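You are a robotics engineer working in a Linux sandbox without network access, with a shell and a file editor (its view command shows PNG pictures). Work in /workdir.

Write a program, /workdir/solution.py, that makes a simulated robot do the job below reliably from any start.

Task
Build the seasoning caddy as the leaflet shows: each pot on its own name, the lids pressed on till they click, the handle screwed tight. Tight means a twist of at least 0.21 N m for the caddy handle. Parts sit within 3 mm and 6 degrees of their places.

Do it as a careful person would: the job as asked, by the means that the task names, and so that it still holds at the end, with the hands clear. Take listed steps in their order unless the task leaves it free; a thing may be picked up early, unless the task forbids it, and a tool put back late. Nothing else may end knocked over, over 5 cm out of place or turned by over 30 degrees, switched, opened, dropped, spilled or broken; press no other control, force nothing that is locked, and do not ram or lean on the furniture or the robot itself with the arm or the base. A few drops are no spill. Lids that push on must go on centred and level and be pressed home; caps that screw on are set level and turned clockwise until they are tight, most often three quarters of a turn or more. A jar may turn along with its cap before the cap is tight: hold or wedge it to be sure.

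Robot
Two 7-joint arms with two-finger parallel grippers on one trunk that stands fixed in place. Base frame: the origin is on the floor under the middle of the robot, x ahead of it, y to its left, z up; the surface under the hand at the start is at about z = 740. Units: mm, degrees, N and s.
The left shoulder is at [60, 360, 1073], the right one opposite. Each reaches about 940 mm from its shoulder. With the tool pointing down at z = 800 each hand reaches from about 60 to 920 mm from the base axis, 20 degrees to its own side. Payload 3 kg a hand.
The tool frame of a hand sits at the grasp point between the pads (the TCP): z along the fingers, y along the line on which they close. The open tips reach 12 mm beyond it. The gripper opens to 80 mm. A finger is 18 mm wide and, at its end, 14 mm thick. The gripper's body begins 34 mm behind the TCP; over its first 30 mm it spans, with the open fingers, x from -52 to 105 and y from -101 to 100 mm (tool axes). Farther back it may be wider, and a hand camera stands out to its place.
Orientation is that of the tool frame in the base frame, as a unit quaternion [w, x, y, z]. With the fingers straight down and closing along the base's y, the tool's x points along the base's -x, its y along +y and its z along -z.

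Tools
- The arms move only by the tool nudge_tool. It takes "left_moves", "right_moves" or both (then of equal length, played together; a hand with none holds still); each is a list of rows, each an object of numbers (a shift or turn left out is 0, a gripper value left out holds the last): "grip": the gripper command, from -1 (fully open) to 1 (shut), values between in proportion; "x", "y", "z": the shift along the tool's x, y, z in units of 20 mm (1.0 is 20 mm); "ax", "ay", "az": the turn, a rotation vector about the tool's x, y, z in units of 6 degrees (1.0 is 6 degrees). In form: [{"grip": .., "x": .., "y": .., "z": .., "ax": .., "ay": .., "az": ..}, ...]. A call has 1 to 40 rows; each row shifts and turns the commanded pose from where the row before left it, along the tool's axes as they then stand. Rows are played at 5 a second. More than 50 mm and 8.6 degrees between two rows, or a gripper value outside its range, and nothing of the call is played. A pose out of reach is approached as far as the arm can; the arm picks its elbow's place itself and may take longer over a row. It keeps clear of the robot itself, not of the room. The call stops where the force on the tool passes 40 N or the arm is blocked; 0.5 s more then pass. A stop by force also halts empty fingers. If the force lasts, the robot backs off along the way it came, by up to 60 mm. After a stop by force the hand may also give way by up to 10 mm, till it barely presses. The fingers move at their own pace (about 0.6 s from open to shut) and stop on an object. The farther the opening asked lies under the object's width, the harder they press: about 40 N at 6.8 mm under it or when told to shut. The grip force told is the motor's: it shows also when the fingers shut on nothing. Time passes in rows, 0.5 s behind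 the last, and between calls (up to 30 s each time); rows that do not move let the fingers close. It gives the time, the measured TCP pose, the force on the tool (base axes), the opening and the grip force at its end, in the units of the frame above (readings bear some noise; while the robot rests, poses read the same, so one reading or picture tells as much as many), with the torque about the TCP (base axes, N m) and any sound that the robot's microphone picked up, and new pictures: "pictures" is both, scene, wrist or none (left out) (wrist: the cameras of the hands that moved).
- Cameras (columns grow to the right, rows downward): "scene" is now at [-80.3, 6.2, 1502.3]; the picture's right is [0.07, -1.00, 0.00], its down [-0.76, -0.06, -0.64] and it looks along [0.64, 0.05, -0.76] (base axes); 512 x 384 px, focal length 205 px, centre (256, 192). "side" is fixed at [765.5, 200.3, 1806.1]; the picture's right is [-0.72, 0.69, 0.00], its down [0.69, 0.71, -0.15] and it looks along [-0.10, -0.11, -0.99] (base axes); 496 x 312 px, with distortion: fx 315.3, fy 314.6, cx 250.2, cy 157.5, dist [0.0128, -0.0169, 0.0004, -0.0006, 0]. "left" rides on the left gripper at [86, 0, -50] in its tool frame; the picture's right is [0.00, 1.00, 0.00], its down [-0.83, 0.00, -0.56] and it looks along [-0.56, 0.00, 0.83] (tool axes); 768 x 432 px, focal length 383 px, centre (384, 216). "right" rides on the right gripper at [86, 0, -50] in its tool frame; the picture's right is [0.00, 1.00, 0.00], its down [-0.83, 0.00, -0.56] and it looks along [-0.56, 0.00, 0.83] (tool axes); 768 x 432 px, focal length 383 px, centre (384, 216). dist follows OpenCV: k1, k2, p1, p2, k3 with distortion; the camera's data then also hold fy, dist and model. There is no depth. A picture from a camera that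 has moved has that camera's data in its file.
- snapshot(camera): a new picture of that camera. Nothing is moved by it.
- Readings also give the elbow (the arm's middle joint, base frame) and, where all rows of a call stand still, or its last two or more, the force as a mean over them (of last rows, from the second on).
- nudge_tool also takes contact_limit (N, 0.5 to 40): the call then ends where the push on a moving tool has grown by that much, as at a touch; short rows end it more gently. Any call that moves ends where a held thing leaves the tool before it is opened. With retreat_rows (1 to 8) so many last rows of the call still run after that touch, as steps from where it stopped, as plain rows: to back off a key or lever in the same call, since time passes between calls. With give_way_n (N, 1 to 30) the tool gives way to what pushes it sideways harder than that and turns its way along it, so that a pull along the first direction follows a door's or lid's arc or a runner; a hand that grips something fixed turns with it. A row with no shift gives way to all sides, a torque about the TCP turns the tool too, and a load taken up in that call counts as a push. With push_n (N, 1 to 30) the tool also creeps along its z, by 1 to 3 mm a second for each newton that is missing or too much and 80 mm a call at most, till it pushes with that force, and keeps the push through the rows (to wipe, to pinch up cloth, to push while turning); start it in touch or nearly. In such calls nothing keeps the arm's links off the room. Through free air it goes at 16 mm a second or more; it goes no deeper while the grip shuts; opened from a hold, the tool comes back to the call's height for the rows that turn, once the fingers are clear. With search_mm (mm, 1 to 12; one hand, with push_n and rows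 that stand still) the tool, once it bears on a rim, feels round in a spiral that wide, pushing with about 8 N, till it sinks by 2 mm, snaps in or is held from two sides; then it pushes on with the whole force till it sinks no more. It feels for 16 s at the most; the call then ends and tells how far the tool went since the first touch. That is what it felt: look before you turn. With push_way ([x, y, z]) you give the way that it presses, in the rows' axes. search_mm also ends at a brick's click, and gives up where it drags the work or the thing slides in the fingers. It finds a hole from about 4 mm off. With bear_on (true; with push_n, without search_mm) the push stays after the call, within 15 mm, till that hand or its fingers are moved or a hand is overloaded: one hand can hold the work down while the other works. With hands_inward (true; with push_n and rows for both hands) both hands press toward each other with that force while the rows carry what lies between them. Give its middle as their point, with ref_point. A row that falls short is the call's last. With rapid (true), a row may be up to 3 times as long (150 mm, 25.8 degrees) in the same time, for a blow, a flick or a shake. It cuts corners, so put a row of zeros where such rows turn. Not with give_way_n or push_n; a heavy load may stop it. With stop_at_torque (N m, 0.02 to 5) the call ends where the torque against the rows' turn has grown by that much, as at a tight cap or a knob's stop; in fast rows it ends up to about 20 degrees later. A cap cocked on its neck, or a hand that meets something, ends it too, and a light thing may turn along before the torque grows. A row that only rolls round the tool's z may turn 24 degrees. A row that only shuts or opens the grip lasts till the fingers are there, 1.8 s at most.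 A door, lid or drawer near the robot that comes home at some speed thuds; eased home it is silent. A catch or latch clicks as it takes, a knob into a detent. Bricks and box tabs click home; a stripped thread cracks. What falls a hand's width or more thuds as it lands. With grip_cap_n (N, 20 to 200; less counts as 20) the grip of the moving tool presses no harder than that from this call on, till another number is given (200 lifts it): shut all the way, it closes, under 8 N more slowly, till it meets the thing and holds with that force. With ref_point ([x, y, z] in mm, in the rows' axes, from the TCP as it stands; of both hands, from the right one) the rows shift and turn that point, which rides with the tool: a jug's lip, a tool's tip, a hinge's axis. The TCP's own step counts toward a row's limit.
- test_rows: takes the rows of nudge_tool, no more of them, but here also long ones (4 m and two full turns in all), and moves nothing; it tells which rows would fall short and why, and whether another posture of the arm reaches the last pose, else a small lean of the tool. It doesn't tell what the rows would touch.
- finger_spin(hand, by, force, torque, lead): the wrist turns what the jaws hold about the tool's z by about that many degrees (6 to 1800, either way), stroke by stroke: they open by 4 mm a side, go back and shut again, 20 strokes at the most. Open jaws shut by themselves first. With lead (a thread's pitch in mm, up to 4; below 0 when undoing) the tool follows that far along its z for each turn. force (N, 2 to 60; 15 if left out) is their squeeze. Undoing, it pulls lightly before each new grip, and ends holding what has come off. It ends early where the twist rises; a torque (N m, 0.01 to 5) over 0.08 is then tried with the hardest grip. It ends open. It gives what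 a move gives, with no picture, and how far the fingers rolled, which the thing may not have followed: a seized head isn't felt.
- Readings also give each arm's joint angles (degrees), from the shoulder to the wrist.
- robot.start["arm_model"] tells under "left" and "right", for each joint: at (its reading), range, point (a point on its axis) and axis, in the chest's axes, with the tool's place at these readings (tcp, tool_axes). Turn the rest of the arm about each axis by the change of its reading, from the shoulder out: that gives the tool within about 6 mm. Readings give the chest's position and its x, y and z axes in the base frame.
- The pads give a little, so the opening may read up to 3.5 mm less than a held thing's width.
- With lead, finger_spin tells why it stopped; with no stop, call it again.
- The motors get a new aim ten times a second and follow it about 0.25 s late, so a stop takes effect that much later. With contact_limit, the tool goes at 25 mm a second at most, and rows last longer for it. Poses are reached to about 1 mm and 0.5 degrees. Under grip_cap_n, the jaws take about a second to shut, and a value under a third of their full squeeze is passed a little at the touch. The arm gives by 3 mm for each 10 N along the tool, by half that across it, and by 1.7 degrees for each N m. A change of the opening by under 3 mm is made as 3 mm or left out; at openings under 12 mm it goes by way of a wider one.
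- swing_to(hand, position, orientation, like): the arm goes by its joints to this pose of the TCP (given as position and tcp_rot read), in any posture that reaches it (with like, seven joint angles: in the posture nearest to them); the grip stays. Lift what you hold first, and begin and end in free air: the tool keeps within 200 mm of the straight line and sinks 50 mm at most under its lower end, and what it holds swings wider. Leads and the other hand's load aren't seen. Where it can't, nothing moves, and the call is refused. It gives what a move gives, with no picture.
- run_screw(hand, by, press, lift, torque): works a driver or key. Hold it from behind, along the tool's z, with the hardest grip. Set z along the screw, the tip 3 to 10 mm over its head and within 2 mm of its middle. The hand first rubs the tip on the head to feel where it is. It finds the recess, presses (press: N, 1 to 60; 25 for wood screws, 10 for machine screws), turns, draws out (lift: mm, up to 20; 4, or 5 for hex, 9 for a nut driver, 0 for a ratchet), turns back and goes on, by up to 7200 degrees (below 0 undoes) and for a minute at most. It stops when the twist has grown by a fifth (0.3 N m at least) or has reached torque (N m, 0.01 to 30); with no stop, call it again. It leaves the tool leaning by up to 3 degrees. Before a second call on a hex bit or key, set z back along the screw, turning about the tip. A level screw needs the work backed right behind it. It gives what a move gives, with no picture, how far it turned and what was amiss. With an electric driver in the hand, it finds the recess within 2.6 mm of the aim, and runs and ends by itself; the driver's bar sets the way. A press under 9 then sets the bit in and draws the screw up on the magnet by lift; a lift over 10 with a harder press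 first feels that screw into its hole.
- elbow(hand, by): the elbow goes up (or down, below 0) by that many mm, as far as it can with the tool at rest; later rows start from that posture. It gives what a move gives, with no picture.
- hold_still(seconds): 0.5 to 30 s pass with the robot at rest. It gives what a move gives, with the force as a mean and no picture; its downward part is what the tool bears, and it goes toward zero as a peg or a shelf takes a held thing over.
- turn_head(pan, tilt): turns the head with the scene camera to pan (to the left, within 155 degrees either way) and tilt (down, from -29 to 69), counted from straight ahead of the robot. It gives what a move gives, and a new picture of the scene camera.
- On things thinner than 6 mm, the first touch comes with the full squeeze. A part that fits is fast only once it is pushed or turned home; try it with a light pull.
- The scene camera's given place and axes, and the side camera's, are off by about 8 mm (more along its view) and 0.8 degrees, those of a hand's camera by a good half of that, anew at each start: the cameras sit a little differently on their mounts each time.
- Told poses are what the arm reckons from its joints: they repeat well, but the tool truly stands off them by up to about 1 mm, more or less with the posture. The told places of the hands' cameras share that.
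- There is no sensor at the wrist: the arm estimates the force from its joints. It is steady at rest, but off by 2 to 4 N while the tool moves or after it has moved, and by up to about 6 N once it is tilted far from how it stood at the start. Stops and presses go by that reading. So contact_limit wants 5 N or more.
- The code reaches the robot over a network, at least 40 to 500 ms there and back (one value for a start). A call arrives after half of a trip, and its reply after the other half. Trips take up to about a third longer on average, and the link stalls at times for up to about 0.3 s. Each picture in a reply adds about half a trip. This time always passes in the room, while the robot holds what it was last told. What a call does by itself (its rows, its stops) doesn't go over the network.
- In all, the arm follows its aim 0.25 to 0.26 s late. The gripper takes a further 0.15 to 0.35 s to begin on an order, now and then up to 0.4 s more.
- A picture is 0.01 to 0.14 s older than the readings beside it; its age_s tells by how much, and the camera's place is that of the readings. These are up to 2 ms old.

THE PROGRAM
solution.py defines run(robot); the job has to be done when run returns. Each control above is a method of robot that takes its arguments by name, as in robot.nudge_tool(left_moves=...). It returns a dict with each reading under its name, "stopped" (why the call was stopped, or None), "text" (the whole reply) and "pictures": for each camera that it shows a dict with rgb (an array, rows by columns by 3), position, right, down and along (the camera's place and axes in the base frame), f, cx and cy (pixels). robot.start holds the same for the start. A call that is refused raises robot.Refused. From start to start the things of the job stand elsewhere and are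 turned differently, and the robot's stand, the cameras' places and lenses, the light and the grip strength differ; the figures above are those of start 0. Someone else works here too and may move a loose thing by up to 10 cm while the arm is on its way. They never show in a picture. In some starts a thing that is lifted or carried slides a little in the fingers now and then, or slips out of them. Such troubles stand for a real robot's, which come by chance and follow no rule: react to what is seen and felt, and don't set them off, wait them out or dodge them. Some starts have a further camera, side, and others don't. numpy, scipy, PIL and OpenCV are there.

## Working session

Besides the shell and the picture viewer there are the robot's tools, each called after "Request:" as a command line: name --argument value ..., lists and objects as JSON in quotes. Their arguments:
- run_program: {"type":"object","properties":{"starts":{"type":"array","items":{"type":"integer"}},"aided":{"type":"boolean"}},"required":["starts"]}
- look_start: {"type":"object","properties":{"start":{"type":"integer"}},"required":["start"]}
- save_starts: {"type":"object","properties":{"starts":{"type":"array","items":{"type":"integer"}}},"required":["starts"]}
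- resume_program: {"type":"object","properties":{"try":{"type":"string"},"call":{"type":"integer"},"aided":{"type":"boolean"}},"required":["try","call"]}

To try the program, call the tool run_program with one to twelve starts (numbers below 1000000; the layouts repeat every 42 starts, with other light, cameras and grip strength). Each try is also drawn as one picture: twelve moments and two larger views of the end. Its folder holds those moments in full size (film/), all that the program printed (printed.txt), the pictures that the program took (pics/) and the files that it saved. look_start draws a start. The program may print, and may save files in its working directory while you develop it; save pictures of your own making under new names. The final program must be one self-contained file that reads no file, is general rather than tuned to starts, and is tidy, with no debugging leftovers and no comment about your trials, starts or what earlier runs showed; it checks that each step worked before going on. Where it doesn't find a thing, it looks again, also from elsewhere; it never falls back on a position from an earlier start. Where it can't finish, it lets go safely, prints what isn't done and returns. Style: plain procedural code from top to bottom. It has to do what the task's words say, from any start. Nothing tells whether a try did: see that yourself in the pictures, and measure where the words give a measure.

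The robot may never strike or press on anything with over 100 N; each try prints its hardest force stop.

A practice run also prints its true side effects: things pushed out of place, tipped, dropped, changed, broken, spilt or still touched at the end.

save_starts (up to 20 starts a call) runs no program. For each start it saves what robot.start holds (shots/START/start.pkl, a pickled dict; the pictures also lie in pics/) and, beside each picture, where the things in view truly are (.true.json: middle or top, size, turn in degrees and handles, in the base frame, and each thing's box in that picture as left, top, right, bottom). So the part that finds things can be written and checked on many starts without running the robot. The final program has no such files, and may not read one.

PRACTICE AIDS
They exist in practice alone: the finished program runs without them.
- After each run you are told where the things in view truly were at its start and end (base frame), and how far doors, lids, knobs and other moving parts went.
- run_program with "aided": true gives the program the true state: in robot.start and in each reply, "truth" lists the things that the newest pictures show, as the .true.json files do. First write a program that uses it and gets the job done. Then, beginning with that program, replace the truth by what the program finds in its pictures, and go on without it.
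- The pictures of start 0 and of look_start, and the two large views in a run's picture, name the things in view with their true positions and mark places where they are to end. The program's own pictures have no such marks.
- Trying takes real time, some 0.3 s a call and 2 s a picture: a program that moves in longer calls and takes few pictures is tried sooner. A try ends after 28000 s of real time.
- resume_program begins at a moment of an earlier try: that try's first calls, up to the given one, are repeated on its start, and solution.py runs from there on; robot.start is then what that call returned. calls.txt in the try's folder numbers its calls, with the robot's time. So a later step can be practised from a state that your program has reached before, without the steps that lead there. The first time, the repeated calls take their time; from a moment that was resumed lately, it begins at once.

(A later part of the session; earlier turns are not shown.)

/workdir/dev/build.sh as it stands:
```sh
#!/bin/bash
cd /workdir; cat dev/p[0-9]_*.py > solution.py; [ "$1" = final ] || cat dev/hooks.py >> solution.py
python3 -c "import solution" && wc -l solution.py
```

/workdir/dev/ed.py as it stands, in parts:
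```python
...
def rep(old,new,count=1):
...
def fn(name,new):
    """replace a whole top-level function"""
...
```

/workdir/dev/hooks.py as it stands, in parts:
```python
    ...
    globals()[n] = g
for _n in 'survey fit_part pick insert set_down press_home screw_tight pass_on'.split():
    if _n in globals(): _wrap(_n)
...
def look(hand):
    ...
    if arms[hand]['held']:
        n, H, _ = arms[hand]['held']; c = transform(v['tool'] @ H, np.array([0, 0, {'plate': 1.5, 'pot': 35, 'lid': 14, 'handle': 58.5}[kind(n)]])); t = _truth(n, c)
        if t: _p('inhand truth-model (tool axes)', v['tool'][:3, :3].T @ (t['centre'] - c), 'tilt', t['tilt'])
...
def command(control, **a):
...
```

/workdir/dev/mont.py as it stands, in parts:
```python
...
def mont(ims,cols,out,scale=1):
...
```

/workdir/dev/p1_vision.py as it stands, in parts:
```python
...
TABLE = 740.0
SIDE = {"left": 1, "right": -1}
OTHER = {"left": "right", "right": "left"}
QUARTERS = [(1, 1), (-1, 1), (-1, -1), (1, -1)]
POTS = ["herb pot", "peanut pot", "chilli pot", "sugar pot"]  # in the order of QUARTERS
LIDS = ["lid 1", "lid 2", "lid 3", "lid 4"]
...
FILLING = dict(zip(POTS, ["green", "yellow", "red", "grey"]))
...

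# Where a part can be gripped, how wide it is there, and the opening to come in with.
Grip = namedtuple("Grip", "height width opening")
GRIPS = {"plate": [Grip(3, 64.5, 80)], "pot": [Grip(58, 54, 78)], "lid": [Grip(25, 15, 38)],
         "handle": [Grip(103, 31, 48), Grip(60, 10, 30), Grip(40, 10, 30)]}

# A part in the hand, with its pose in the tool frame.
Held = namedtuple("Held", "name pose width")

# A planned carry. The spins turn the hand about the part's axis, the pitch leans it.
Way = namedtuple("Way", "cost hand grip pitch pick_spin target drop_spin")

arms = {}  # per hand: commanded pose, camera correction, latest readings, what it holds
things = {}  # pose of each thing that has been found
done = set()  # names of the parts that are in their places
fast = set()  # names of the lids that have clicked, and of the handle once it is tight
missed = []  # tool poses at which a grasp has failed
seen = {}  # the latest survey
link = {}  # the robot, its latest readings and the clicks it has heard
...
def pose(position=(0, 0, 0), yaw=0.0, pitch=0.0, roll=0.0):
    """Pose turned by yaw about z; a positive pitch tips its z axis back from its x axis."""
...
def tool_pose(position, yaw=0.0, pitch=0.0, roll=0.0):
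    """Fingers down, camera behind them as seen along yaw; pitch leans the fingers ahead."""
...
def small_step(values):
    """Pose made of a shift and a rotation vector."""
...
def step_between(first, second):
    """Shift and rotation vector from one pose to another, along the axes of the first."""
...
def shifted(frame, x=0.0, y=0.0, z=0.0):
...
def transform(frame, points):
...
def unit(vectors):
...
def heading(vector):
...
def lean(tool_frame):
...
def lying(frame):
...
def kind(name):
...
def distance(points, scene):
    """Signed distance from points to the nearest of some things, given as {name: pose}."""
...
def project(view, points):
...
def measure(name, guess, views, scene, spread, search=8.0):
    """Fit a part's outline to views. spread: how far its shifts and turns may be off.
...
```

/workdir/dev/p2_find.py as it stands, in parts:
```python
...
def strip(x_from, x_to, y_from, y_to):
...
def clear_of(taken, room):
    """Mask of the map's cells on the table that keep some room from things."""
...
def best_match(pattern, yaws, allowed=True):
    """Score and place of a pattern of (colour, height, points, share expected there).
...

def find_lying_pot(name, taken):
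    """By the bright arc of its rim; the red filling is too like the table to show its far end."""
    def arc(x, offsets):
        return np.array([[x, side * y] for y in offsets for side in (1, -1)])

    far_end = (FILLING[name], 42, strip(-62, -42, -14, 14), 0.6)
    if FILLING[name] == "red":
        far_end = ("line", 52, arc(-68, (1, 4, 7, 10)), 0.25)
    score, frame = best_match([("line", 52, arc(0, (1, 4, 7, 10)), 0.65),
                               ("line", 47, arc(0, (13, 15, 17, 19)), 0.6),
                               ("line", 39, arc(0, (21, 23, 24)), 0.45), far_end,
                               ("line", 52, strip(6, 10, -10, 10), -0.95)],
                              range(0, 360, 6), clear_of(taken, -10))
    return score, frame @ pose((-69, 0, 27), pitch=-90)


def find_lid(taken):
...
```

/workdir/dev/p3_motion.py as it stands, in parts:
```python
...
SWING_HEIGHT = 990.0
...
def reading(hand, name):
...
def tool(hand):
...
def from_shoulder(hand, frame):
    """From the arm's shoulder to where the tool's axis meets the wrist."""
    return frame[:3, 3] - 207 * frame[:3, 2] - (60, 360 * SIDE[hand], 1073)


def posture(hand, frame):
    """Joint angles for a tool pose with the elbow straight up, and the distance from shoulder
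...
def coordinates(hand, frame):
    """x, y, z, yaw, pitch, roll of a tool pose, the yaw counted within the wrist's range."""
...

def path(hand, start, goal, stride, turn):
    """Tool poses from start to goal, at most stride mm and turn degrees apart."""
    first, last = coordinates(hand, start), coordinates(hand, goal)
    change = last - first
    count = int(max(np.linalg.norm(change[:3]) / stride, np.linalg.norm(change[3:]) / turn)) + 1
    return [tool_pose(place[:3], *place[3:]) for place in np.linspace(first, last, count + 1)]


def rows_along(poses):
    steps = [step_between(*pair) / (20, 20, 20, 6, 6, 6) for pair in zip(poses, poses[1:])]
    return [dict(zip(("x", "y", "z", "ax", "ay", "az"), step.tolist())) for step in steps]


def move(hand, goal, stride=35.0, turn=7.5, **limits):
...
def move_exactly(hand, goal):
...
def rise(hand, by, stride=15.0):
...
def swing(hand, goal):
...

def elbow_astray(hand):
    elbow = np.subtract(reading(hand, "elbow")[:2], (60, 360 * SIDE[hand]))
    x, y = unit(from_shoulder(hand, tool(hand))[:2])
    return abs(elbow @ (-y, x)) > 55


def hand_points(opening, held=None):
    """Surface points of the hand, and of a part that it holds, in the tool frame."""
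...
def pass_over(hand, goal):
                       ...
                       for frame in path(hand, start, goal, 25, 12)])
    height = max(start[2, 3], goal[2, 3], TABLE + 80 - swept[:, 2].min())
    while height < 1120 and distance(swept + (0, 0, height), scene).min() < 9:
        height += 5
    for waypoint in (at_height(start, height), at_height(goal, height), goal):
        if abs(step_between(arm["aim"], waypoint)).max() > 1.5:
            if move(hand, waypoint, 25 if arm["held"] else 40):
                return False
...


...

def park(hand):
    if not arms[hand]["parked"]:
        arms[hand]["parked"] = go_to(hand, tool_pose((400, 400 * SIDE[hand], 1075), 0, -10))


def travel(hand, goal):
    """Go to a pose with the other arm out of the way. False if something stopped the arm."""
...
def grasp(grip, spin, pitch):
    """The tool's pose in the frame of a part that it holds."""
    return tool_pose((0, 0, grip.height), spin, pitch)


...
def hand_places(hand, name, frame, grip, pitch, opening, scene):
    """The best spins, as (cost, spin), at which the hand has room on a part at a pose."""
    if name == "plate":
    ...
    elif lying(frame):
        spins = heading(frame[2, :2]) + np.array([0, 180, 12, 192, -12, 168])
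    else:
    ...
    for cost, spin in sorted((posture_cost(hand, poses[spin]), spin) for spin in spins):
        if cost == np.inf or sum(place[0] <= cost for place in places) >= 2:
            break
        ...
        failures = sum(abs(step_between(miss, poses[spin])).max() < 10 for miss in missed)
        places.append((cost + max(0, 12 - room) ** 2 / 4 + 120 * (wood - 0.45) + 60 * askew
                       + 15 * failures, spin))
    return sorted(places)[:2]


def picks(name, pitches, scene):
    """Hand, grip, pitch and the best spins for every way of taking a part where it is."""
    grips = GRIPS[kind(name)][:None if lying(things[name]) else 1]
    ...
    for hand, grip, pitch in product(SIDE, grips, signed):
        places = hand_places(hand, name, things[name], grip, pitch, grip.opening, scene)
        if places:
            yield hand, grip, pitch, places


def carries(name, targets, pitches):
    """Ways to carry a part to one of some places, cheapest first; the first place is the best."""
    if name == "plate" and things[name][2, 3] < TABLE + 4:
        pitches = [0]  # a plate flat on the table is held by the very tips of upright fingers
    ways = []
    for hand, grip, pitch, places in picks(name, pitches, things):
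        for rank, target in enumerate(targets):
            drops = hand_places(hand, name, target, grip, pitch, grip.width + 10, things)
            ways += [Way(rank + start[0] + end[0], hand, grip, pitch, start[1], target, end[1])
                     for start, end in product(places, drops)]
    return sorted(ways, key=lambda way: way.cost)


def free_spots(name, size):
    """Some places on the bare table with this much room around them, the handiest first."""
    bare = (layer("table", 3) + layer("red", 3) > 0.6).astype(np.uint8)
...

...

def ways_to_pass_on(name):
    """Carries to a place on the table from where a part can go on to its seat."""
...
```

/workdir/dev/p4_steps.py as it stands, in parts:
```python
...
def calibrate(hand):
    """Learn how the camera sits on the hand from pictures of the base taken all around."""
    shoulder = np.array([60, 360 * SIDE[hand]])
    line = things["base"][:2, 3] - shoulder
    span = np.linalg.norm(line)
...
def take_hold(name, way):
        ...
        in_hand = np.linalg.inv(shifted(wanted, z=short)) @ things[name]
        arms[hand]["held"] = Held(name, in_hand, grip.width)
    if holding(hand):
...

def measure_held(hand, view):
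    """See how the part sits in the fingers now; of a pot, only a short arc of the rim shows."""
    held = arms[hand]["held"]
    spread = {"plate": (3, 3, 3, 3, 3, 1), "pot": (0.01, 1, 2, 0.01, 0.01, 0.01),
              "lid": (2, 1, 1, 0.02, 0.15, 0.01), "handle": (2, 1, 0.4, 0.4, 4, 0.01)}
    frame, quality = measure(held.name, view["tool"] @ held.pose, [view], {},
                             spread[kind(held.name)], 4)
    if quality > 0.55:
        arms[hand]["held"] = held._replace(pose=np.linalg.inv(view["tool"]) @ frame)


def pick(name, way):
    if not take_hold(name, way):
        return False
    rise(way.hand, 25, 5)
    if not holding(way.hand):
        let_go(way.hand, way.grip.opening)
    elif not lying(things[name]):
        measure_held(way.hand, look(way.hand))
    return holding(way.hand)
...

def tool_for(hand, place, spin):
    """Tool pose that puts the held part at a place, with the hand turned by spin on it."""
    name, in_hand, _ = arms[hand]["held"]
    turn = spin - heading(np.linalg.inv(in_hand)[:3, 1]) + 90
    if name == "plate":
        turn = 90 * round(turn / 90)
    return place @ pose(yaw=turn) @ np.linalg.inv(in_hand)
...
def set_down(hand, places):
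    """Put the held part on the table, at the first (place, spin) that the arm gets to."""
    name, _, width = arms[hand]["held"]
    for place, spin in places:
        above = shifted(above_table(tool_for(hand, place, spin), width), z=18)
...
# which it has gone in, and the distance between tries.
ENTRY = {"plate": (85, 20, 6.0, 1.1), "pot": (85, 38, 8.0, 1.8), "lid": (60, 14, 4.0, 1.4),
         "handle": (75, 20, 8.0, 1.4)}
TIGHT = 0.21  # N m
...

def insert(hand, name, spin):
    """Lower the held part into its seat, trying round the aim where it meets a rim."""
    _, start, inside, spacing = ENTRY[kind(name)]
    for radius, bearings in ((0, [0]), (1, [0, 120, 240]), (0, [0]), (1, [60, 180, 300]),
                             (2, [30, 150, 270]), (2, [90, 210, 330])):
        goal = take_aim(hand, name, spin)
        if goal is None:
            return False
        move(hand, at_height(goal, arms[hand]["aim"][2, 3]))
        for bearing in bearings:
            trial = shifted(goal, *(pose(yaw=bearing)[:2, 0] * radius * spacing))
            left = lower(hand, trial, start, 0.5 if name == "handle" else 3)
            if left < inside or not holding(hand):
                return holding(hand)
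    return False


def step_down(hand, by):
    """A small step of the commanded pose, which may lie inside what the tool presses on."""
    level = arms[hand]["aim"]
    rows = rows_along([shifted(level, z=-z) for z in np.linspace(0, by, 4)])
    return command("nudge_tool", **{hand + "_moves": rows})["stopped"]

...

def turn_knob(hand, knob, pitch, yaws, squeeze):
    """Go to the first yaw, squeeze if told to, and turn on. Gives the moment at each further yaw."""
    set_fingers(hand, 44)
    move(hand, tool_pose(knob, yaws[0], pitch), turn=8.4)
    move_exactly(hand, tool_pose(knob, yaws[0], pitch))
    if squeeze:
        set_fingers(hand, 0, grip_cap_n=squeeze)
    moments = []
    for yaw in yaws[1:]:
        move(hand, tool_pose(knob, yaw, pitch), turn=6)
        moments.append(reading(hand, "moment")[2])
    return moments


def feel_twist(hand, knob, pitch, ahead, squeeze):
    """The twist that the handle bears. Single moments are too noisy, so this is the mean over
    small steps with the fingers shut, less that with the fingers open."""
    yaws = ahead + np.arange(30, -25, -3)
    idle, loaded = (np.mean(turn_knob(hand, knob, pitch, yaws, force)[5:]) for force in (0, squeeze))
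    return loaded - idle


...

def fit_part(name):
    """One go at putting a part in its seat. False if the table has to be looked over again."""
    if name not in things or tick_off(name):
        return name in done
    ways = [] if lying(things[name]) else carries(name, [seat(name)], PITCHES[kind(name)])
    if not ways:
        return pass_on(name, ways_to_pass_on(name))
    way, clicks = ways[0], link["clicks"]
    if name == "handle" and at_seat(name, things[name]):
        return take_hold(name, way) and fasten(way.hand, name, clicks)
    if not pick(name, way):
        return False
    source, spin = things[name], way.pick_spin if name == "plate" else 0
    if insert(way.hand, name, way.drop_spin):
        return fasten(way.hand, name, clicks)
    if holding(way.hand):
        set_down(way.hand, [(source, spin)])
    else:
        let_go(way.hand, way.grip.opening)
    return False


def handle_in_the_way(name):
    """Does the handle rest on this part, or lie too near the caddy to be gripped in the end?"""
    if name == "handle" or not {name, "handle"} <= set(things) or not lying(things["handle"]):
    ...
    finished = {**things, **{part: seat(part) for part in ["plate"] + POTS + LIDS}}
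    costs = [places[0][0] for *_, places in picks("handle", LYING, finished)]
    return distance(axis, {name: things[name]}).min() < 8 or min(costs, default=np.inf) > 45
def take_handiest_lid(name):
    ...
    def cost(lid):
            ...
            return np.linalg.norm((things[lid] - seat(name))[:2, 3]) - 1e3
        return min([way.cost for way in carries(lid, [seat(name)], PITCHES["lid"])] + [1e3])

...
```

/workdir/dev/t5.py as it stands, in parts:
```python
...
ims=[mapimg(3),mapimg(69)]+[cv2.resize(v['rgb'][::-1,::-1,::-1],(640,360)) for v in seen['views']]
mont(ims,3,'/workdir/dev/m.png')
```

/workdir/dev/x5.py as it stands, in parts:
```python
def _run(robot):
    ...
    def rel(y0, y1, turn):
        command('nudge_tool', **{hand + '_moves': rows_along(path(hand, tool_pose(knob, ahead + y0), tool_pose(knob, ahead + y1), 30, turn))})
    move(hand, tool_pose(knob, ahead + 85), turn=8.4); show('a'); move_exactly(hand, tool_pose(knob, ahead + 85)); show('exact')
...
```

```bash
cd /workdir
cat > dev/t7.py <<'EOF'
exec(open('/workdir/dev/vt.py').read())
SP={"plate": (3, 3, 3, 3, 3, 1), "pot": (0.01, 1, 2, 0.01, 0.01, 0.01), "lid": (2, 1, 1, 0.02, 0.15, 0.01), "handle": (2, 1, 0.4, 0.4, 4, 0.01)}
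for run in sys.argv[1:]:
    reset(); D=load(run)
    for e in D['log']:
        if not e['held'] or not e['truth']: continue
        v=W(D,e['views'][0],e['corr']); n=e['name']; out=[]
        hc={'plate': 1.5, 'pot': 35, 'lid': 14, 'handle': 58.5}[kind(n)]
        t=np.array(e['truth']['centre'])
        g=t-transform(e['guess'],np.array([0,0,hc]))
        for drop in (0,5,10):
            T,q=measure(n,shifted(e['guess'],z=-drop),[v],{},SP[kind(n)],4)
            out.append('q%.2f %s'%(q,np.round(t-transform(T,np.array([0,0,hc])),1)))
        print(run[4:],e['views'][0],n.ljust(10),'guess',np.round(g,1),' | '.join(out))
EOF
python3 dev/t7.py 028_start15 028_start9 | cut -c1-170
```

```text
start15 17 plate      guess [-0.4  0.3  0.8] q0.86 [-0.3 -0.5  1.2] | q0.86 [-0.4 -0.4  1.3] | q0.50 [-1.4 -0.4  3.6]
start15 18 plate      guess [-0.1 -0.9  0.9] q0.77 [-0.3 -0.5  1. ] | q0.77 [-0.2 -0.5  1. ] | q0.21 [-2.1 -5.4  6.1]
start15 21 sugar pot  guess [ 0.2 -1.  -1. ] q0.00 [ 0.2 -1.  -1. ] | q0.28 [ 0.5 -0.8  5.3] | q0.13 [2.1 0.1 6.4]
start15 31 sugar pot  guess [-0.3 -1.  -0.6] q0.95 [ 0.7 -1.  -1.8] | q0.19 [ 0.4 -1.   5.8] | q0.17 [ 2.5 -1.   6. ]
start15 32 sugar pot  guess [-0.8 -1.  -1.5] q0.00 [-0.8 -1.  -1.5] | q0.32 [-1.  -0.   3.6] | q0.18 [-0.6 -1.6  5.5]
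start15 35 chilli pot guess [-0.2 -0.1 -0.6] q0.80 [-0.2 -0.5  0.1] | q0.80 [-0.3 -0.5  0.1] | q0.36 [-0.2 -0.3 14.1]
start15 37 chilli pot guess [ 1.1  0.3 -0.8] q0.91 [1.  0.1 0.2] | q0.91 [1.  0.1 0.2] | q0.25 [ 1.1  0.3 14. ]
start15 38 chilli pot guess [-0.7  0.2  0.9] q0.40 [-0.1 -2.2  1. ] | q0.15 [-1.5  3.5  1.4] | q0.25 [-0.4 -0.8 15.1]
start15 41 herb pot   guess [-0.4 -0.2 -0.6] q0.59 [ 0.2 -0.8  0.4] | q0.59 [ 0.2 -0.8  0.4] | q0.17 [-0.8  0.2 12.4]
start15 51 herb pot   guess [-0.6 -0.2 -0.7] q0.53 [-0.1 -0.5  0.5] | q0.58 [-0.  -0.6  0.5] | q0.14 [-0.2 -0.5 12.2]
start15 52 herb pot   guess [-0.7 -0.7  0.9] q0.49 [-0.7 -0.9  1.3] | q0.49 [-0.7 -0.9  1.2] | q0.25 [-0.8 -1.1 14.9]
start15 55 peanut pot guess [-0.2  0.4  0.1] q0.68 [ 0.2 -0.1  0.8] | q0.68 [ 0.2 -0.1  0.8] | q0.20 [-1.5  1.7 13.6]
start15 56 peanut pot guess [-0.4 -0.7 -0.3] q0.44 [-0.4 -0.7  0.3] | q0.44 [-0.4 -0.7  0.3] | q0.26 [-0.4 -0.6 11.8]
start15 59 lid 4      guess [-0.3  0.3 -1.8] q0.70 [ 0.1  0.5 -0.3] | q0.70 [ 0.   0.2 -0.2] | q0.17 [-2.1 -2.2  5.9]
start15 60 lid 4      guess [ 0.3  0.1 -7.1] q0.15 [ 3.3 -1.6 -6.6] | q0.43 [ 2.7 -0.2 -1.3] | q0.43 [ 1.  -0.8  0.1]
start15 61 lid 4      guess [-0.1 -0.1 -7.1] q0.13 [ 2.9 -0.7 -7.6] | q0.38 [ 3.1  0.3 -2.6] | q0.46 [-0.3 -0.7  0. ]
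start15 62 lid 4      guess [-0.1  0.5 -6.7] q0.11 [ 2.5 -0.9 -7.6] | q0.41 [ 0.6  0.  -0.3] | q0.47 [-0.3 -0.3  0.5]
start15 63 lid 4      guess [ 0.1  0.4 -6.8] q0.09 [ 3.   0.3 -6.9] | q0.41 [ 2.7  0.5 -1.4] | q0.47 [ 0.2 -0.1  0.5]
start15 64 lid 4      guess [-0.1 -0.6 -7.4] q0.13 [ 3.4 -1.  -7.8] | q0.39 [ 2.9  0.4 -2.1] | q0.43 [ 0.4 -0.7 -0.2]
start15 65 lid 4      guess [ 0.4 -0.4 -7.1] q0.13 [ 3.2 -0.9 -7.3] | q0.45 [ 1.1 -0.7 -0.3] | q0.47 [ 0.8 -0.7 -0. ]
start15 75 lid 4      guess [-0.4 -0.9 -1.3] q0.70 [0.3 0.1 0.1] | q0.70 [ 0.2 -0.1  0.2] | q0.24 [-2.4 -2.8  4.7]
start15 76 lid 4      guess [0.6 1.  0.4] q0.51 [ 1.3 -0.   0.3] | q0.49 [ 0.7 -0.1  0.7] | q0.16 [ 4.   0.3 10.9]
start15 79 lid 3      guess [-0.4  0.3 -0.6] q0.84 [0.4 0.3 1. ] | q0.84 [0.3 0.2 1. ] | q0.22 [-1.5 -2.1  7.9]
start15 80 lid 3      guess [0.4 0.  0.7] q0.59 [-0.1 -0.1  0.6] | q0.64 [-0.6 -0.2  1.1] | q0.13 [ 3.1 -1.9 11.6]
start15 83 lid 1      guess [-0.7  0.4  0.3] q0.93 [-0.   0.3 -0.1] | q0.90 [-0.1  0.3  0.1] | q0.93 [-0.2  0.3  0.2]
start15 84 lid 1      guess [ 0.8  0.  -8.1] q0.77 [-0.7  1.1 -0.4] | q0.86 [-0.7  1.1 -0.3] | q0.74 [0.3 0.4 0.9]
start15 87 lid 2      guess [0.6 0.2 0.4] q1.00 [0.7 0.  1. ] | q1.00 [0.8 0.  1.2] | q1.00 [0.8 0.  1.4]
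start15 88 lid 2      guess [-0.2  0.2 -6.1] q1.00 [ 0.1 -0.4  0.8] | q1.00 [ 0.1 -0.4  0.9] | q1.00 [ 0.1 -0.4  1. ]
start15 98 lid 2      guess [-0.   0.3 -1.2] q1.00 [0.1 0.2 0.1] | q1.00 [0.1 0.2 0.3] | q1.00 [0.2 0.2 0.6]
start15 99 lid 2      guess [ 0.6  0.3 -4.6] q0.94 [ 0.7 -0.6  1.3] | q0.94 [ 0.7 -0.6  1.4] | q0.94 [ 0.7 -0.6  1.5]
start15 109 lid 2      guess [-1.6  0.4 -1.2] q1.00 [0.1 0.  0.3] | q1.00 [ 0.2 -0.   0.5] | q1.00 [ 0.3 -0.   1.1]
start15 110 lid 2      guess [-0.6 -0.2  0.5] q0.96 [ 0. -1.  3.] | q0.96 [-0.  -1.1  3.5] | q1.00 [-0.  -1.3  4.6]
start15 120 lid 2      guess [ 0.6 -0.2 -0.1] q1.00 [ 0.5 -0.3  0.8] | q1.00 [ 0.5 -0.4  1.1] | q1.00 [ 0.6 -0.4  1.3]
start15 121 lid 2      guess [0.5 0.2 0.2] q0.93 [ 0.7 -0.5  2. ] | q0.93 [ 0.8 -0.6  3.1] | q0.86 [ 0.8 -0.9  5.3]
start15 131 lid 2      guess [ 0.8  0.8 -0.6] q1.00 [0.6 0.6 0.8] | q1.00 [0.6 0.6 1.1] | q1.00 [0.6 0.6 1.4]
start15 132 lid 2      guess [-0.3  0.6  0.8] q0.93 [ 0.3 -0.6  3.1] | q1.00 [ 0.3 -0.7  3.6] | q1.00 [ 0.3 -0.8  4.6]
start15 142 lid 2      guess [ 0.1  0.6 -1.5] q1.00 [0.8 0.7 0.3] | q1.00 [0.8 0.7 0.6] | q1.00 [0.8 0.7 0.8]
start15 143 lid 2      guess [0.7 0.2 0.4] q0.96 [ 0.7 -0.5  2.9] | q0.96 [ 0.7 -0.6  3.8] | q0.92 [ 0.8 -0.9  5.7]
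start15 153 lid 2      guess [ 0.6  0.9 -0.7] q1.00 [0.6 0.6 0.7] | q1.00 [0.7 0.6 1. ] | q1.00 [0.7 0.6 1.4]
start15 154 lid 2      guess [-0.4 -0.3 -4.7] q0.90 [-0.2 -0.7  0.3] | q0.91 [-0.2 -0.8  0.3] | q0.87 [-0.1 -0.9  1.8]
start15 164 lid 2      guess [-0.4 -0.2 -0.6] q1.00 [ 0.5 -0.3  1.1] | q1.00 [ 0.5 -0.3  1.3] | q1.00 [ 0.5 -0.3  1.6]
start15 165 lid 2      guess [ 0.4 -0.3  1.1] q0.93 [ 0.4 -0.6  2.8] | q0.96 [ 0.5 -0.8  3.9] | q0.93 [ 0.6 -1.   5.6]
start15 175 lid 2      guess [ 0.3  0.3 -0.8] q1.00 [ 0.8 -0.1 -0.2] | q1.00 [ 0.8 -0.   0.4] | q1.00 [ 0.9 -0.   0.7]
start15 176 lid 2      guess [ 0.1 -0.2 -0.2] q0.93 [ 0.6 -0.8  2.6] | q0.93 [ 0.6 -0.9  3.5] | q0.96 [ 0.6 -1.1  4.9]
start9 17 plate      guess [-0.2 -0.4  1.1] q0.68 [ 0.3 -0.5  0.9] | q0.67 [ 0.2 -0.5  0.8] | q0.20 [-2.8 -1.9  5.1]
start9 18 plate      guess [ 0.5 -0.6  1.1] q0.69 [ 0.7 -0.7  1. ] | q0.52 [ 0.3 -1.6  1.5] | q0.14 [-0.5  3.5 13.1]
start9 21 sugar pot  guess [ 1.1 -0.1 -0.1] q0.00 [ 1.1 -0.1 -0.1] | q0.33 [ 1.7 -1.1  3. ] | q0.22 [ 1.6 -1.  13.8]
start9 22 sugar pot  guess [ 0.7 -0.6  0.2] q0.00 [ 0.7 -0.6  0.2] | q0.33 [ 0.8 -0.9  2.9] | q0.37 [ 0.5 -0.2 13.9]
start9 34 chilli pot guess [ 0.2 -0.2  0.9] q0.67 [ 0.2 -1.2  1.9] | q0.65 [ 0.2 -1.2  1.9] | q0.65 [ 0.2 -1.2  1.9]
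start9 36 chilli pot guess [ 0.  -0.2 -0.3] q0.89 [0.  0.5 0.1] | q0.89 [0.  0.5 0.1] | q0.20 [ 0.   0.6 11. ]
start9 37 chilli pot guess [ 0.4 -0.4  0.4] q0.00 [ 0.4 -0.4  0.4] | q0.14 [ 0.3 -0.2  4.5] | q0.33 [ 0.2  0.  14.4]
start9 40 herb pot   guess [-0.3 -0.4 -0.8] q0.45 [-0.2 -0.6  0.6] | q0.45 [-0.2 -0.6  0.6] | q0.22 [ 0.8 -2.3 13.3]
start9 41 herb pot   guess [-0.3 -0.3 -0.2] q0.56 [-0.4 -0.2  0.9] | q0.56 [-0.3 -0.2  0.8] | q0.29 [-0.3 -0.4 12.7]
start9 44 peanut pot guess [0.4 0.2 0.4] q0.67 [ 0.8 -0.1  0.7] | q0.67 [ 0.8 -0.1  0.7] | q0.27 [ 0.9 -0.2 12.5]
start9 45 peanut pot guess [0.6 0.2 0.8] q0.74 [0.4 0.4 0.8] | q0.74 [0.4 0.4 0.8] | q0.31 [ 0.5  0.3 12.6]
start9 48 lid 4      guess [-0.8 -0.7 -0.1] q0.97 [ 0.6  0.4 -0.2] | q0.97 [0.6 0.4 0.1] | q1.00 [0.5 0.4 0.2]
start9 49 lid 4      guess [ 0.1 -0.4  0.3] q0.83 [0.4 0.8 0.8] | q0.83 [0.5 0.8 1.2] | q0.80 [0.6 0.9 2. ]
start9 61 lid 3      guess [ 0.1 -0.3 -0.3] q0.82 [ 0.2 -0.2  0.6] | q0.77 [ 0.1 -0.2  0.7] | q0.27 [-3.9  2.4 10. ]
start9 62 lid 3      guess [ 0.4 -1.1 -0.2] q0.64 [-0.7 -0.6  1.1] | q0.62 [-0.8 -0.5  1.2] | q0.22 [1.7 3.3 8.2]
start9 65 lid 1      guess [-1.3 -0.5 -0.1] q0.86 [ 0.2 -0.9  1.1] | q0.86 [ 0.1 -0.9  1.2] | q0.20 [-3.4 -5.3 10.6]
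start9 66 lid 1      guess [-1.4  0.6  0.9] q0.67 [-0.3 -0.5  1. ] | q0.67 [-0.4 -0.4  1.1] | q0.19 [ 3.6  1.3 12.6]
start9 69 lid 2      guess [-2.1  0.3 -0.6] q0.98 [-0.1 -1.3  1.2] | q0.98 [-0.1 -1.2  1.3] | q0.98 [-0.2 -1.2  1.4]
start9 70 lid 2      guess [-0.3  1.8  1.6] q0.95 [-0.3 -0.4  2. ] | q0.95 [-0.2 -0.4  2.1] | q0.95 [-0.2 -0.4  2.3]
start9 83 handle     guess [-0.4  1.8  1.7] q0.95 [-0.2  1.3  1.4] | q0.90 [ 2.5 -1.2  5.3] | q0.42 [ 2.2 -1.6 11.1]
start9 84 handle     guess [ 1.1 -0.9  1.4] q0.77 [ 0.6 -0.6  1.2] | q0.58 [-0.2 -3.1  6.3] | q0.21 [ 5.9  2.3 11.3]
```

```bash
cd /workdir; cat > /tmp/e1.py <<'EOF'
import sys; sys.path.insert(0,'/workdir/dev')
from ed import *
fn('path','''
def path(hand, start, goal, stride, turn):
    """Tool poses from start to goal, about stride mm and turn degrees apart. The line bends
    toward the shoulder where the arm would not reach."""
    first, last = coordinates(hand, start), coordinates(hand, goal)
    change = last - first
    count = int(max(np.linalg.norm(change[:3]) / stride, np.linalg.norm(change[3:]) / turn)) + 1
    poses = [tool_pose(place[:3], *place[3:]) for place in np.linspace(first, last, count + 1)]
    reaches = np.array([posture(hand, frame)[1] for frame in poses])
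    excess = (reaches - max(708, reaches[0], reaches[-1])).clip(0)
    return [shifted(frame, *(-by * unit(from_shoulder(hand, frame)[:2])))
            for frame, by in zip(poses, excess)]
''')
fn('move','''
def move(hand, goal, stride=32.0, turn=7.5, **limits):
    """Take the tool straight to a pose. Gives the reason if it was stopped on the way."""
    poses = path(hand, arms[hand]["aim"], goal, stride, turn)
    for first in range(0, len(poses) - 1, 40):
        leg = poses[first:first + 41]
        stopped = play(hand, leg, **limits)
        miss = step_between(leg[-1], tool(hand))
        if stopped or abs(miss).max() > 8:
            arms[hand]["aim"] = tool(hand)
            return stopped or "out of reach"
    arms[hand]["aim"] = goal @ small_step(miss * (0.4 if np.linalg.norm(miss[:3]) < 2 else 1))
    return None
''')
fn('rows_along','''
def play(hand, poses, **limits):
    """Take the steps between these poses, from wherever the tool has been told to be."""
    steps = [step_between(*pair) / (20, 20, 20, 6, 6, 6) for pair in zip(poses, poses[1:])]
    rows = [dict(zip(("x", "y", "z", "ax", "ay", "az"), step.tolist())) for step in steps]
    return command("nudge_tool", **{hand + "_moves": rows}, **limits)["stopped"]
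''')
fn('step_down','''
def step_down(hand, by):
    """A small step of the commanded pose, which may lie inside what the tool presses on."""
    return play(hand, [shifted(arms[hand]["aim"], z=-z) for z in np.linspace(0, by, 4)])
''')
fn('elbow_astray','''
def elbow_astray(hand):
    """Has the elbow swung out sideways about the line from the shoulder to the wrist?"""
    upper_arm = np.subtract(reading(hand, "elbow"), SHOULDER[hand])
    line = unit(from_shoulder(hand, tool(hand)))
    return abs(unit(upper_arm - (upper_arm @ line) * line) @ unit(np.cross((0, 0, 1), line))) > 0.35
''')
rep('''    return frame[:3, 3] - 207 * frame[:3, 2] - (60, 360 * SIDE[hand], 1073)''','''    return frame[:3, 3] - 207 * frame[:3, 2] - SHOULDER[hand]''')
rep('''OTHER = {''','''SHOULDER = {"left": np.array([60, 360, 1073]), "right": np.array([60, -360, 1073])}
OTHER = {''')
rep('''    shoulder = np.array([60, 360 * SIDE[hand]])
''','''    shoulder = SHOULDER[hand][:2]
''')
rep('''    height = max(start[2, 3], goal[2, 3], TABLE + 80 - swept[:, 2].min())
    while height < 1120 and distance(swept + (0, 0, height), scene).min() < 9:
        height += 5
''','''    spare = 10 if arm["held"] else 0  # what is held may slide down
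    height = max(start[2, 3], goal[2, 3], TABLE + 80 + spare - swept[:, 2].min())
    while height < 1120 and distance(swept + (0, 0, height - spare), scene).min() < 9:
        height += 5
''')
rep('''25 if arm["held"] else 40''','''25 if arm["held"] else 32''')
fn('park','''
def park(hand):
    arm, goal = arms[hand], tool_pose((400, 400 * SIDE[hand], 1075), 0, -10)
    if not arm["parked"] and not move(hand, at_height(arm["aim"], max(arm["aim"][2, 3], SWING_HEIGHT))):
        arm["parked"] = not swing(hand, goal) or go_to(hand, goal)
''')
fn('carries','''
def carries(name, targets, pitches):
    """Ways to carry a part to one of some places, cheapest first; the first place is the best."""
    if name == "plate" and things[name][2, 3] < TABLE + 4:
        pitches = [0]  # a plate flat on the table is held by the very tips of upright fingers
    ways = []
    for hand, grip, pitch, places in picks(name, pitches, things):
        for rank, target in enumerate(targets):
            drops = hand_places(hand, name, target, grip, pitch, grip.width + 10, things)
            for start, end in product(places, drops):
                sweep = abs(start.yaw - end.yaw) * min(start.lean, end.lean) / 100
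                ways.append(Way(rank + start.cost + end.cost + sweep, hand, grip, pitch,
                                start.spin, target, end.spin))
    return sorted(ways, key=lambda way: way.cost)
''')
rep('''# A planned carry. The spins turn the hand about the part's axis, the pitch leans it.
''','''# A place of the hand on a part, and a planned carry. Spins turn the hand about the part's axis,
# the pitch leans it on the part.
Place = namedtuple("Place", "cost spin yaw lean")
''')
rep('''    """The best spins, as (cost, spin), at which the hand has room on a part at a pose."""''','''    """The best places at which the hand has room on a part at a pose."""''')
rep('sum(place[0] <= cost for place in places)','sum(place.cost <= cost for place in places)')
rep('''        places.append((cost + max(0, 12 - room) ** 2 / 4 + 120 * (wood - 0.45) + 60 * askew
                       + 15 * failures, spin))
''','''        cost += max(0, 12 - room) ** 2 / 4 + 120 * (wood - 0.45) + 60 * askew + 15 * failures
        places.append(Place(cost, spin, coordinates(hand, poses[spin])[3], lean(poses[spin])))
''')
rep('places[0][0] for','places[0].cost for')
rep('"""Hand, grip, pitch and the best spins for','"""Hand, grip, pitch and the best places for')
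fn('ways_to_pass_on','''
def ways_to_pass_on(name, limit):
    """Carries to a place on the table from where a part gets to its seat at less than some cost."""
    size = {"plate": 120, "pot": 45, "lid": 35, "handle": 35}[kind(name)]
    source, targets = things[name], []
    for spot in free_spots(name, size):
        things[name] = spot
        if cheapest(ways_to_seat(name)) < limit:
            targets.append(spot)
    things[name] = source
    if lying(source):
        return carries(name, targets, STAND_UP) or ways_to_lay_down(name)
    return carries(name, targets, PITCHES[kind(name)])
''')
rep('''def free_spots(''','''def cheapest(ways):
    return min((way.cost for way in ways), default=np.inf)


def ways_to_seat(name):
    return [] if lying(things[name]) else carries(name, [seat(name)], PITCHES[kind(name)])


def free_spots(''')
rep('''        return min([way.cost for way in carries(lid, [seat(name)], PITCHES["lid"])] + [1e3])''','''        return cheapest(carries(lid, [seat(name)], PITCHES["lid"]))''')
fn('measure_held','''
def measure_held(hand, view):
    """See how the part sits in the fingers now: it may have slid down in them. Of a pot, only
    a short arc of the rim shows."""
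    held = arms[hand]["held"]
    former = view["tool"] @ held.pose
    spread = {"plate": (3, 3, 3, 3, 3, 1), "pot": (0.01, 1, 2, 0.01, 0.01, 0.01),
              "lid": (2, 1, 1, 0.02, 0.15, 0.01), "handle": (2, 1, 0.4, 0.4, 4, 0.01)}
    fits = []
    for drop in (0, 4, 8, 12):
        frame, quality = measure(held.name, shifted(former, z=-drop), [view], {},
                                 spread[kind(held.name)], 4)
        if quality > (0.55 if held.name in POTS else 0.4):
            aside = np.linalg.norm((frame - former)[:2, 3])
            fits.append((quality - 0.04 * aside - 0.012 * drop, frame))
    if fits:
        frame = max(fits, key=lambda fit: fit[0])[1]
        arms[hand]["held"] = held._replace(pose=np.linalg.inv(view["tool"]) @ frame)
''')
rep('''ENTRY = {"plate": (85, 20, 6.0, 1.1), "pot": (85, 38, 8.0, 1.8), "lid": (60, 14, 4.0, 1.4),
         "handle": (75, 20, 8.0, 1.4)}''','''ENTRY = {"plate": (85, 24, 6.0, 1.1), "pot": (92, 50, 21.0, 1.8), "lid": (60, 22, 5.5, 1.4),
         "handle": (80, 28, 8.0, 1.4)}''')
fn('insert','''
def insert(hand, name, spin):
    """Lower the held part into its seat, trying round the aim where it meets a rim. A lid is
    in only when it has clicked."""
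    _, start, inside, spacing = ENTRY[kind(name)]
    clicks = link["clicks"]
    for radius, bearings in ((0, [0]), (1, [0, 120, 240]), (0, [0]), (1, [60, 180, 300]),
                             (2, [30, 150, 270]), (2, [90, 210, 330])):
        goal = take_aim(hand, name, spin)
        if goal is None:
            return False
        move(hand, at_height(goal, arms[hand]["aim"][2, 3]))
        for bearing in bearings:
            trial = shifted(goal, *(pose(yaw=bearing)[:2, 0] * radius * spacing))
            left = lower(hand, trial, start, 0.5 if name == "handle" else 3)
            if not holding(hand):
                return False
            if left < inside and (name not in LIDS or press_home(hand, clicks)):
                return True
    return False
''')
fn('turn_knob','''
def turn_knob(hand, knob, pitch, yaws, squeeze):
    """Go to the first yaw, squeeze if told to, and turn on. Gives the moment at each further yaw.

    The knob draws the fingers round its true axis, and its given place is corrected by that.
    """
    poses = [tool_pose(knob, yaw, pitch) for yaw in yaws]
    set_fingers(hand, 44)
    move(hand, poses[0], turn=8.4)
    move_exactly(hand, poses[0])
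    if squeeze:
        set_fingers(hand, 0, grip_cap_n=squeeze)
    first, moments = tool(hand), []
    for start, goal in zip(poses, poses[1:]):
        play(hand, path(hand, start, goal, 30, 6))
        moments.append(reading(hand, "moment")[2])
    arms[hand]["aim"] = tool(hand)
    if squeeze:
        knob[:2] = (first + tool(hand))[:2, 3] / 2
    return moments
''')
fn('fasten','''
def finish(hand, name):
    """Make the held part fast in its seat, let it go and look at it."""
    if name in LIDS or (name == "handle" and screw_tight(hand)):
        fast.add(name)
    elif name != "handle":
        rise(hand, 1)
    let_go(hand, arms[hand]["held"].width + 11)
    rise(hand, 50 if name == "plate" else 30)
    view, things[name] = look(hand), seat(name)
    if name != "plate":
        locate_caddy([view])
    spread = (5, 5, 5, 3, 3, 2) if name == "plate" else (3, 3, 2, 0.3, 0.3, 0.01)
    things[name], quality = measure(name, seat(name), [view], things, spread, 4)
    return quality > 0.45 and tick_off(name)
''')
fn('fit_part','''
def fit_part(name):
    """One go at putting a part in its seat. False if the table has to be looked over again."""
    if name not in things or tick_off(name):
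        return name in done
    ways = ways_to_seat(name)
    detours = ways_to_pass_on(name, cheapest(ways) - 70) if cheapest(ways) > 110 else []
    if detours or not ways:
        return pass_on(name, detours)
    way = ways[0]
    if name == "handle" and at_seat(name, things[name]):
        return take_hold(name, way) and finish(way.hand, name)
    if not pick(name, way):
        return False
    source, spin = things[name], way.pick_spin if name == "plate" else 0
    if insert(way.hand, name, way.drop_spin):
        return finish(way.hand, name)
    if holding(way.hand):
        missed.append(source @ grasp(way.grip, spin, way.pitch))
        set_down(way.hand, [(source, spin)])
    else:
        let_go(way.hand, way.grip.opening)
    return False
''')
EOF
python3 /tmp/e1.py && dev/build.sh; grep -n "rows_along\|fasten" dev/p*.py dev/hooks.py
```

```text
1479 solution.py
```

```bash
cd /workdir; cat > dev/t8.py <<'EOF'
exec(open('/workdir/dev/vt.py').read())
reset(); D=load('028_start20')
ids=list(range(39,47)); use(D,ids)
t=[t for v in D['views'][39:47] for t in (v['truth'] or []) if 'sugar' in t['name']][0]; print(t)
c=np.array(t['centre']); ims=[]
for v in seen['views']:
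    p=project(v,c[None])[0]
    if (p>20).all() and (p<v['size']-20).all():
        M=np.array([[-4,0,200+4*p[0]],[0,-4,200+4*p[1]]]); im=cv2.warpAffine(v['rgb'][:,:,::-1],M,(400,400),flags=cv2.INTER_CUBIC); cv2.putText(im,str(v['id']),(3,14),0,.5,(0,255,255),1); ims.append(im)
mont(ims,3,'/workdir/dev/m.png')
EOF
python3 dev/t8.py
```

```text
{'name': 'sugar seasoning pot', 'centre': [832.0, 247.0, 767.0], 'size': [54.0, 54.0, 70.0], 'yaw': -174.0, 'tilt': 90, 'foot_top_z': [733.0, 801.0]}
```

View /workdir/dev/m.png

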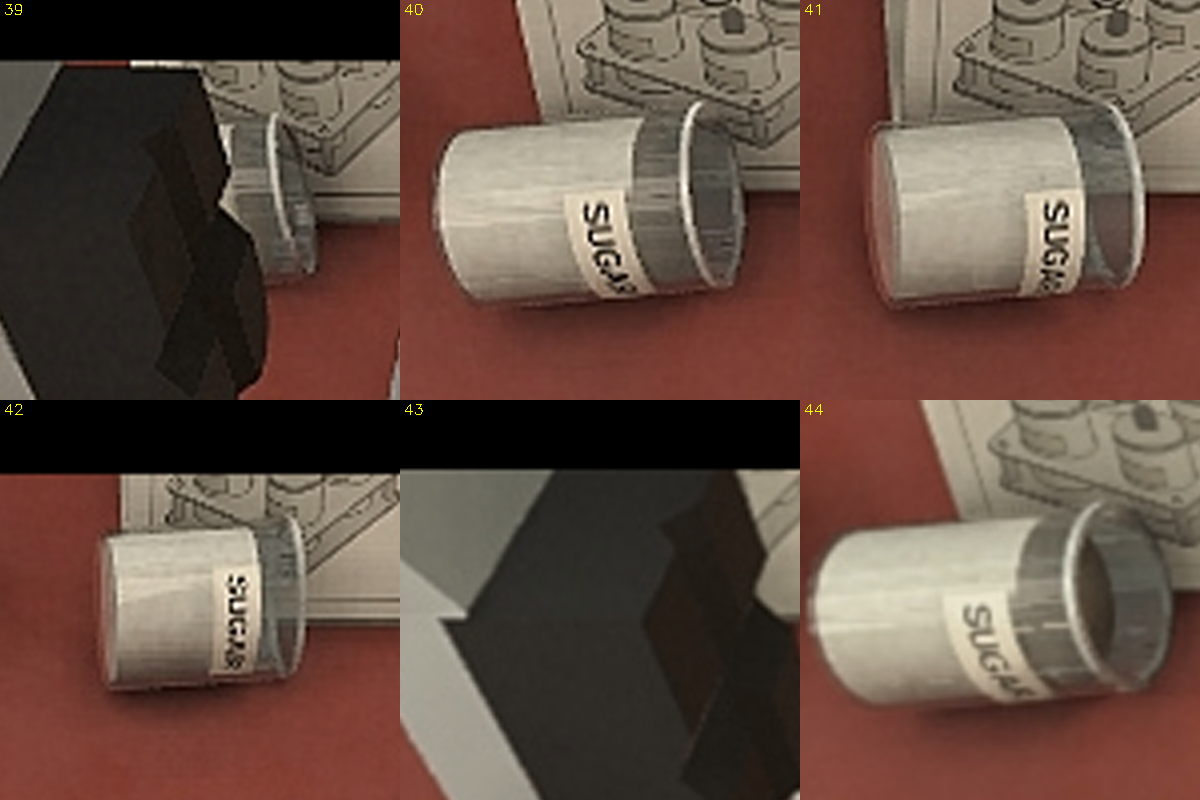

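```bash
cd /workdir; cat dev/t5.py; echo ------; cat dev/t6.py
```

```text
exec(open('/workdir/dev/vt.py').read())
D=load('015'); reset(); use(D,range(8))
print([t for t in D['views'][1]['truth'] if 'leaf' in t['name']],find_leaflet())
ims=[mapimg(3),mapimg(69)]+[cv2.resize(v['rgb'][::-1,::-1,::-1],(640,360)) for v in seen['views']]
mont(ims,3,'/workdir/dev/m.png')
------
exec(open('vt.py').read()); reset()
ims=[]
for run,ids in (('021_start2',(21,22,25)),('021_start23',(21,35)),('021_start7',(21,))):
    D=load(run)
    for m in D['log']:
        if m['held'] and m['views'][0] in ids:
            v=W(D,m['views'][0]); T=m['T']; im=v['rgb'][:,:,::-1].copy()
            P,o,c=outline(m['name'],T,v,{})
            for q in project(v,transform(T,P)): cv2.circle(im,tuple(q.astype(int)),1,(0,255,0),-1)
            im=im[::-1,::-1][:260,134:634].copy(); cv2.putText(im,f"{m['views'][0]} q{m['q']:.2f}",(3,250),0,.6,(0,255,255),1)
            ims.append(im)
mont(ims,3,'m.png')
```

```bash
cd /workdir; cat > /tmp/e2.py <<'EOF'
import sys; sys.path.insert(0,'/workdir/dev')
from ed import *
fn('find_lying_pot','''
def find_lying_pot(name, taken):
    """By the bright arc of its rim; the red filling is too like the table to show its far end."""
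    def arc(x, offsets):
        return np.array([[x, side * y] for y in offsets for side in (1, -1)])

    far_end = [(FILLING[name], z, strip(-62, -42, -12, 12), 0.6) for z in (12, 42)]
    if FILLING[name] == "red":
        far_end = [("line", 52, arc(-68, (1, 4, 7, 10)), 0.25)]
    score, frame = best_match([("line", 52, arc(0, (1, 4, 7, 10)), 0.65),
                               ("line", 47, arc(0, (13, 15, 17, 19)), 0.6),
                               ("line", 39, arc(0, (21, 23, 24)), 0.45),
                               ("line", 52, strip(6, 10, -10, 10), -0.95), *far_end],
                              range(0, 360, 6), clear_of(taken, -10))
    return score, frame @ pose((-69, 0, 27), pitch=-90)
''')
rep('''# Where a part can be gripped, how wide it is there, and the opening to come in with.
Grip = namedtuple("Grip", "height width opening")
GRIPS = {"plate": [Grip(3, 64.5, 80)], "pot": [Grip(58, 54, 78)], "lid": [Grip(25, 15, 38)],
         "handle": [Grip(103, 31, 48), Grip(60, 10, 30), Grip(40, 10, 30)]}

# A part in the hand, with its pose in the tool frame.
Held = namedtuple("Held", "name pose width")
''','''# Where a part can be gripped, how wide it is there, and the opening to come in with. All but
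# the first are for a part that lies; a pot with no room at its sides is taken by its two ends.
Grip = namedtuple("Grip", "height width opening endwise", defaults=[False])
GRIPS = {"plate": [Grip(3, 64.5, 80)], "pot": [Grip(58, 54, 78), Grip(35, 70, 80, True)],
         "lid": [Grip(25, 15, 38)], "handle": [Grip(103, 31, 48), Grip(60, 10, 30), Grip(40, 10, 30)]}

# A part in the hand: its pose in the tool frame, its width there, the hand's spin on it.
Held = namedtuple("Held", "name pose width spin")
''')
rep('''    return tool_pose((0, 0, grip.height), spin, pitch)
''','''    across = tool_pose((0, 0, grip.height), spin, pitch)
    return across @ pose((0, 0, -18), 90) if grip.endwise else across
''')
rep('''        places = hand_places(hand, name, things[name], grip, pitch, grip.opening, scene)
        if places:
            yield hand, grip, pitch, places
''','''        if abs(pitch) == 90 or not grip.endwise:
            places = hand_places(hand, name, things[name], grip, pitch, grip.opening, scene)
            if places:
                yield hand, grip, pitch, places
''')
rep('''np.array([0, 180, 12, 192, -12, 168])''','''np.add.outer((0, 180), (-24, -12, 0, 12, 24)).ravel()''')
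rep('''Held(name, in_hand, grip.width)''','''Held(name, in_hand, grip.width, spin)''')
fn('tool_for','''
def tool_for(hand, place, spin):
    """Tool pose that puts the held part at a place, with the hand turned by spin on it."""
    held = arms[hand]["held"]
    return place @ pose(yaw=spin - held.spin) @ np.linalg.inv(held.pose)
''')
rep('''    name, _, width = arms[hand]["held"]
''','''    name, _, width, _ = arms[hand]["held"]
''')
rep('''things[name], way.pick_spin if name == "plate" else 0''','''things[name], arms[way.hand]["held"].spin''')
rep('''n, H, _ = arms[hand]['held']''','''n, H, *_ = arms[hand]['held']''')
EOF
python3 /tmp/e2.py; cat > dev/t9.py <<'EOF'
exec(open('/workdir/dev/vt.py').read())
# lying pots in recorded surveys: finder + planner
for run in ('021_start2','021_start36','022_start5','022_start13','023_start20','028_start20'):
    D=load(run); V_=D['views']; cases=[]; i=0
    while i+8<=len(V_):
        if all(abs(V_[j]['tool'][2,3]-1075)<4 for j in range(i,i+8)):
            tr={t['name']:t for v in V_[i:i+8] for t in (v['truth'] or [])}
            ly=[t for n,t in tr.items() if n.endswith('pot') and t['tilt']>60]
            if ly: cases.append((i,ly))
            i+=8
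        else: i+=1
    for i,ly in cases[:2]:
        for t in ly:
            reset(); use(D,range(i,i+8)); name=t['name'].split()[0]+' pot'
            things.update(V_[i]['things']); done.update(V_[i]['done']); things.pop(name,None)
            for o in ly: things.pop(o['name'].split()[0]+' pot',None)
            sc,T=find_lying_pot(name,things); F,q=measure(name,T,seen['views'],things,leeway(name,T))
            things[name]=F; t0=time.time(); w=ways_to_pass_on(name,np.inf)
            print(run,i,name,t['centre'],'score %.2f q %.2f'%(sc,q),'err',np.array(t['centre'])-transform(F,np.array([0,0,35])),'axis %.0f'%heading(F[:2,2]),
              [(round(x.cost),x.hand,x.grip.height,x.pitch,round(x.pick_spin),x.target[:2,3].round(),round(x.drop_spin)) for x in w[:1]],round(time.time()-t0,1))
EOF
python3 dev/t9.py
```

```text
021_start2 26 peanut pot [656.0, 309.0, 767.0] score 0.64 q 0.85 err [ 0.14 -0.21 -0.16] axis 46 [(101, 'left', 58, -78, 180, array([ 460., -200.]), 210)] 5.0
021_start2 34 peanut pot [656.0, 309.0, 767.0] score 0.80 q 0.42 err [  8.06 -22.73   0.39] axis -177 [(68, 'left', 58, -102, 192, array([685., 155.]), 180)] 4.3
021_start36 34 sugar pot [709.0, 255.0, 767.0] score 1.03 q 0.87 err [-0.42  0.47 -1.16] axis 85 [(101, 'left', 58, -78, 180, array([420., 220.]), 330)] 5.5
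021_start36 43 sugar pot [709.0, 255.0, 767.0] score 1.01 q 0.81 err [-1.37  0.06 -0.64] axis 85 [(101, 'left', 58, -78, 180, array([600., 360.]), 300)] 5.3
022_start5 27 chilli pot [613.0, 486.0, 767.0] score 1.07 q 0.86 err [0.19 0.17 0.61] axis 39 [(99, 'left', 58, -78, 180, array([580., 300.]), 255)] 3.4
022_start5 27 herb pot [722.0, 489.0, 767.0] score 0.98 q 0.74 err [0.36 0.64 0.75] axis 41 [(98, 'left', 58, -78, 180, array([ 480., -180.]), 210)] 3.3
022_start5 35 chilli pot [613.0, 486.0, 767.0] score 1.06 q 0.85 err [-0.22  0.51  0.79] axis 39 [(99, 'left', 58, -78, 180, array([580., 300.]), 255)] 3.7
022_start5 35 herb pot [722.0, 489.0, 767.0] score 0.90 q 0.77 err [0.17 0.97 0.74] axis 41 [(98, 'left', 58, -78, 180, array([580., 300.]), 255)] 3.4
022_start13 26 herb pot [692.0, 303.0, 767.0] score 0.77 q 0.88 err [ 1.56 -0.86 -0.44] axis -152 [(15, 'left', 35, -90, 180, array([485., -15.]), 168)] 4.2
022_start13 34 herb pot [692.0, 303.0, 767.0] score 0.86 q 0.81 err [ 1.41 -1.09 -0.29] axis -152 [(13, 'left', 35, -90, 180, array([445.,   5.]), 168)] 4.2
023_start20 40 chilli pot [824.0, 462.0, 767.0] score 1.06 q 0.51 err [16.61  7.26  0.78] axis 129 [(96, 'left', 58, -78, 180, array([420.,  40.]), 300)] 4.5
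023_start20 48 chilli pot [824.0, 462.0, 767.0] score 1.06 q 0.88 err [ 1.57 -0.45  0.49] axis 106 [(99, 'left', 58, -78, -180, array([460., -20.]), 255)] 4.7
028_start20 39 sugar pot [832.0, 247.0, 767.0] score 0.93 q 0.36 err [-170.4   334.87   -0.24] axis -101 [] 4.3
028_start20 47 sugar pot [832.0, 247.0, 767.0] score 0.89 q 0.75 err [-5.86 66.35  0.19] axis 96 [] 4.4
```

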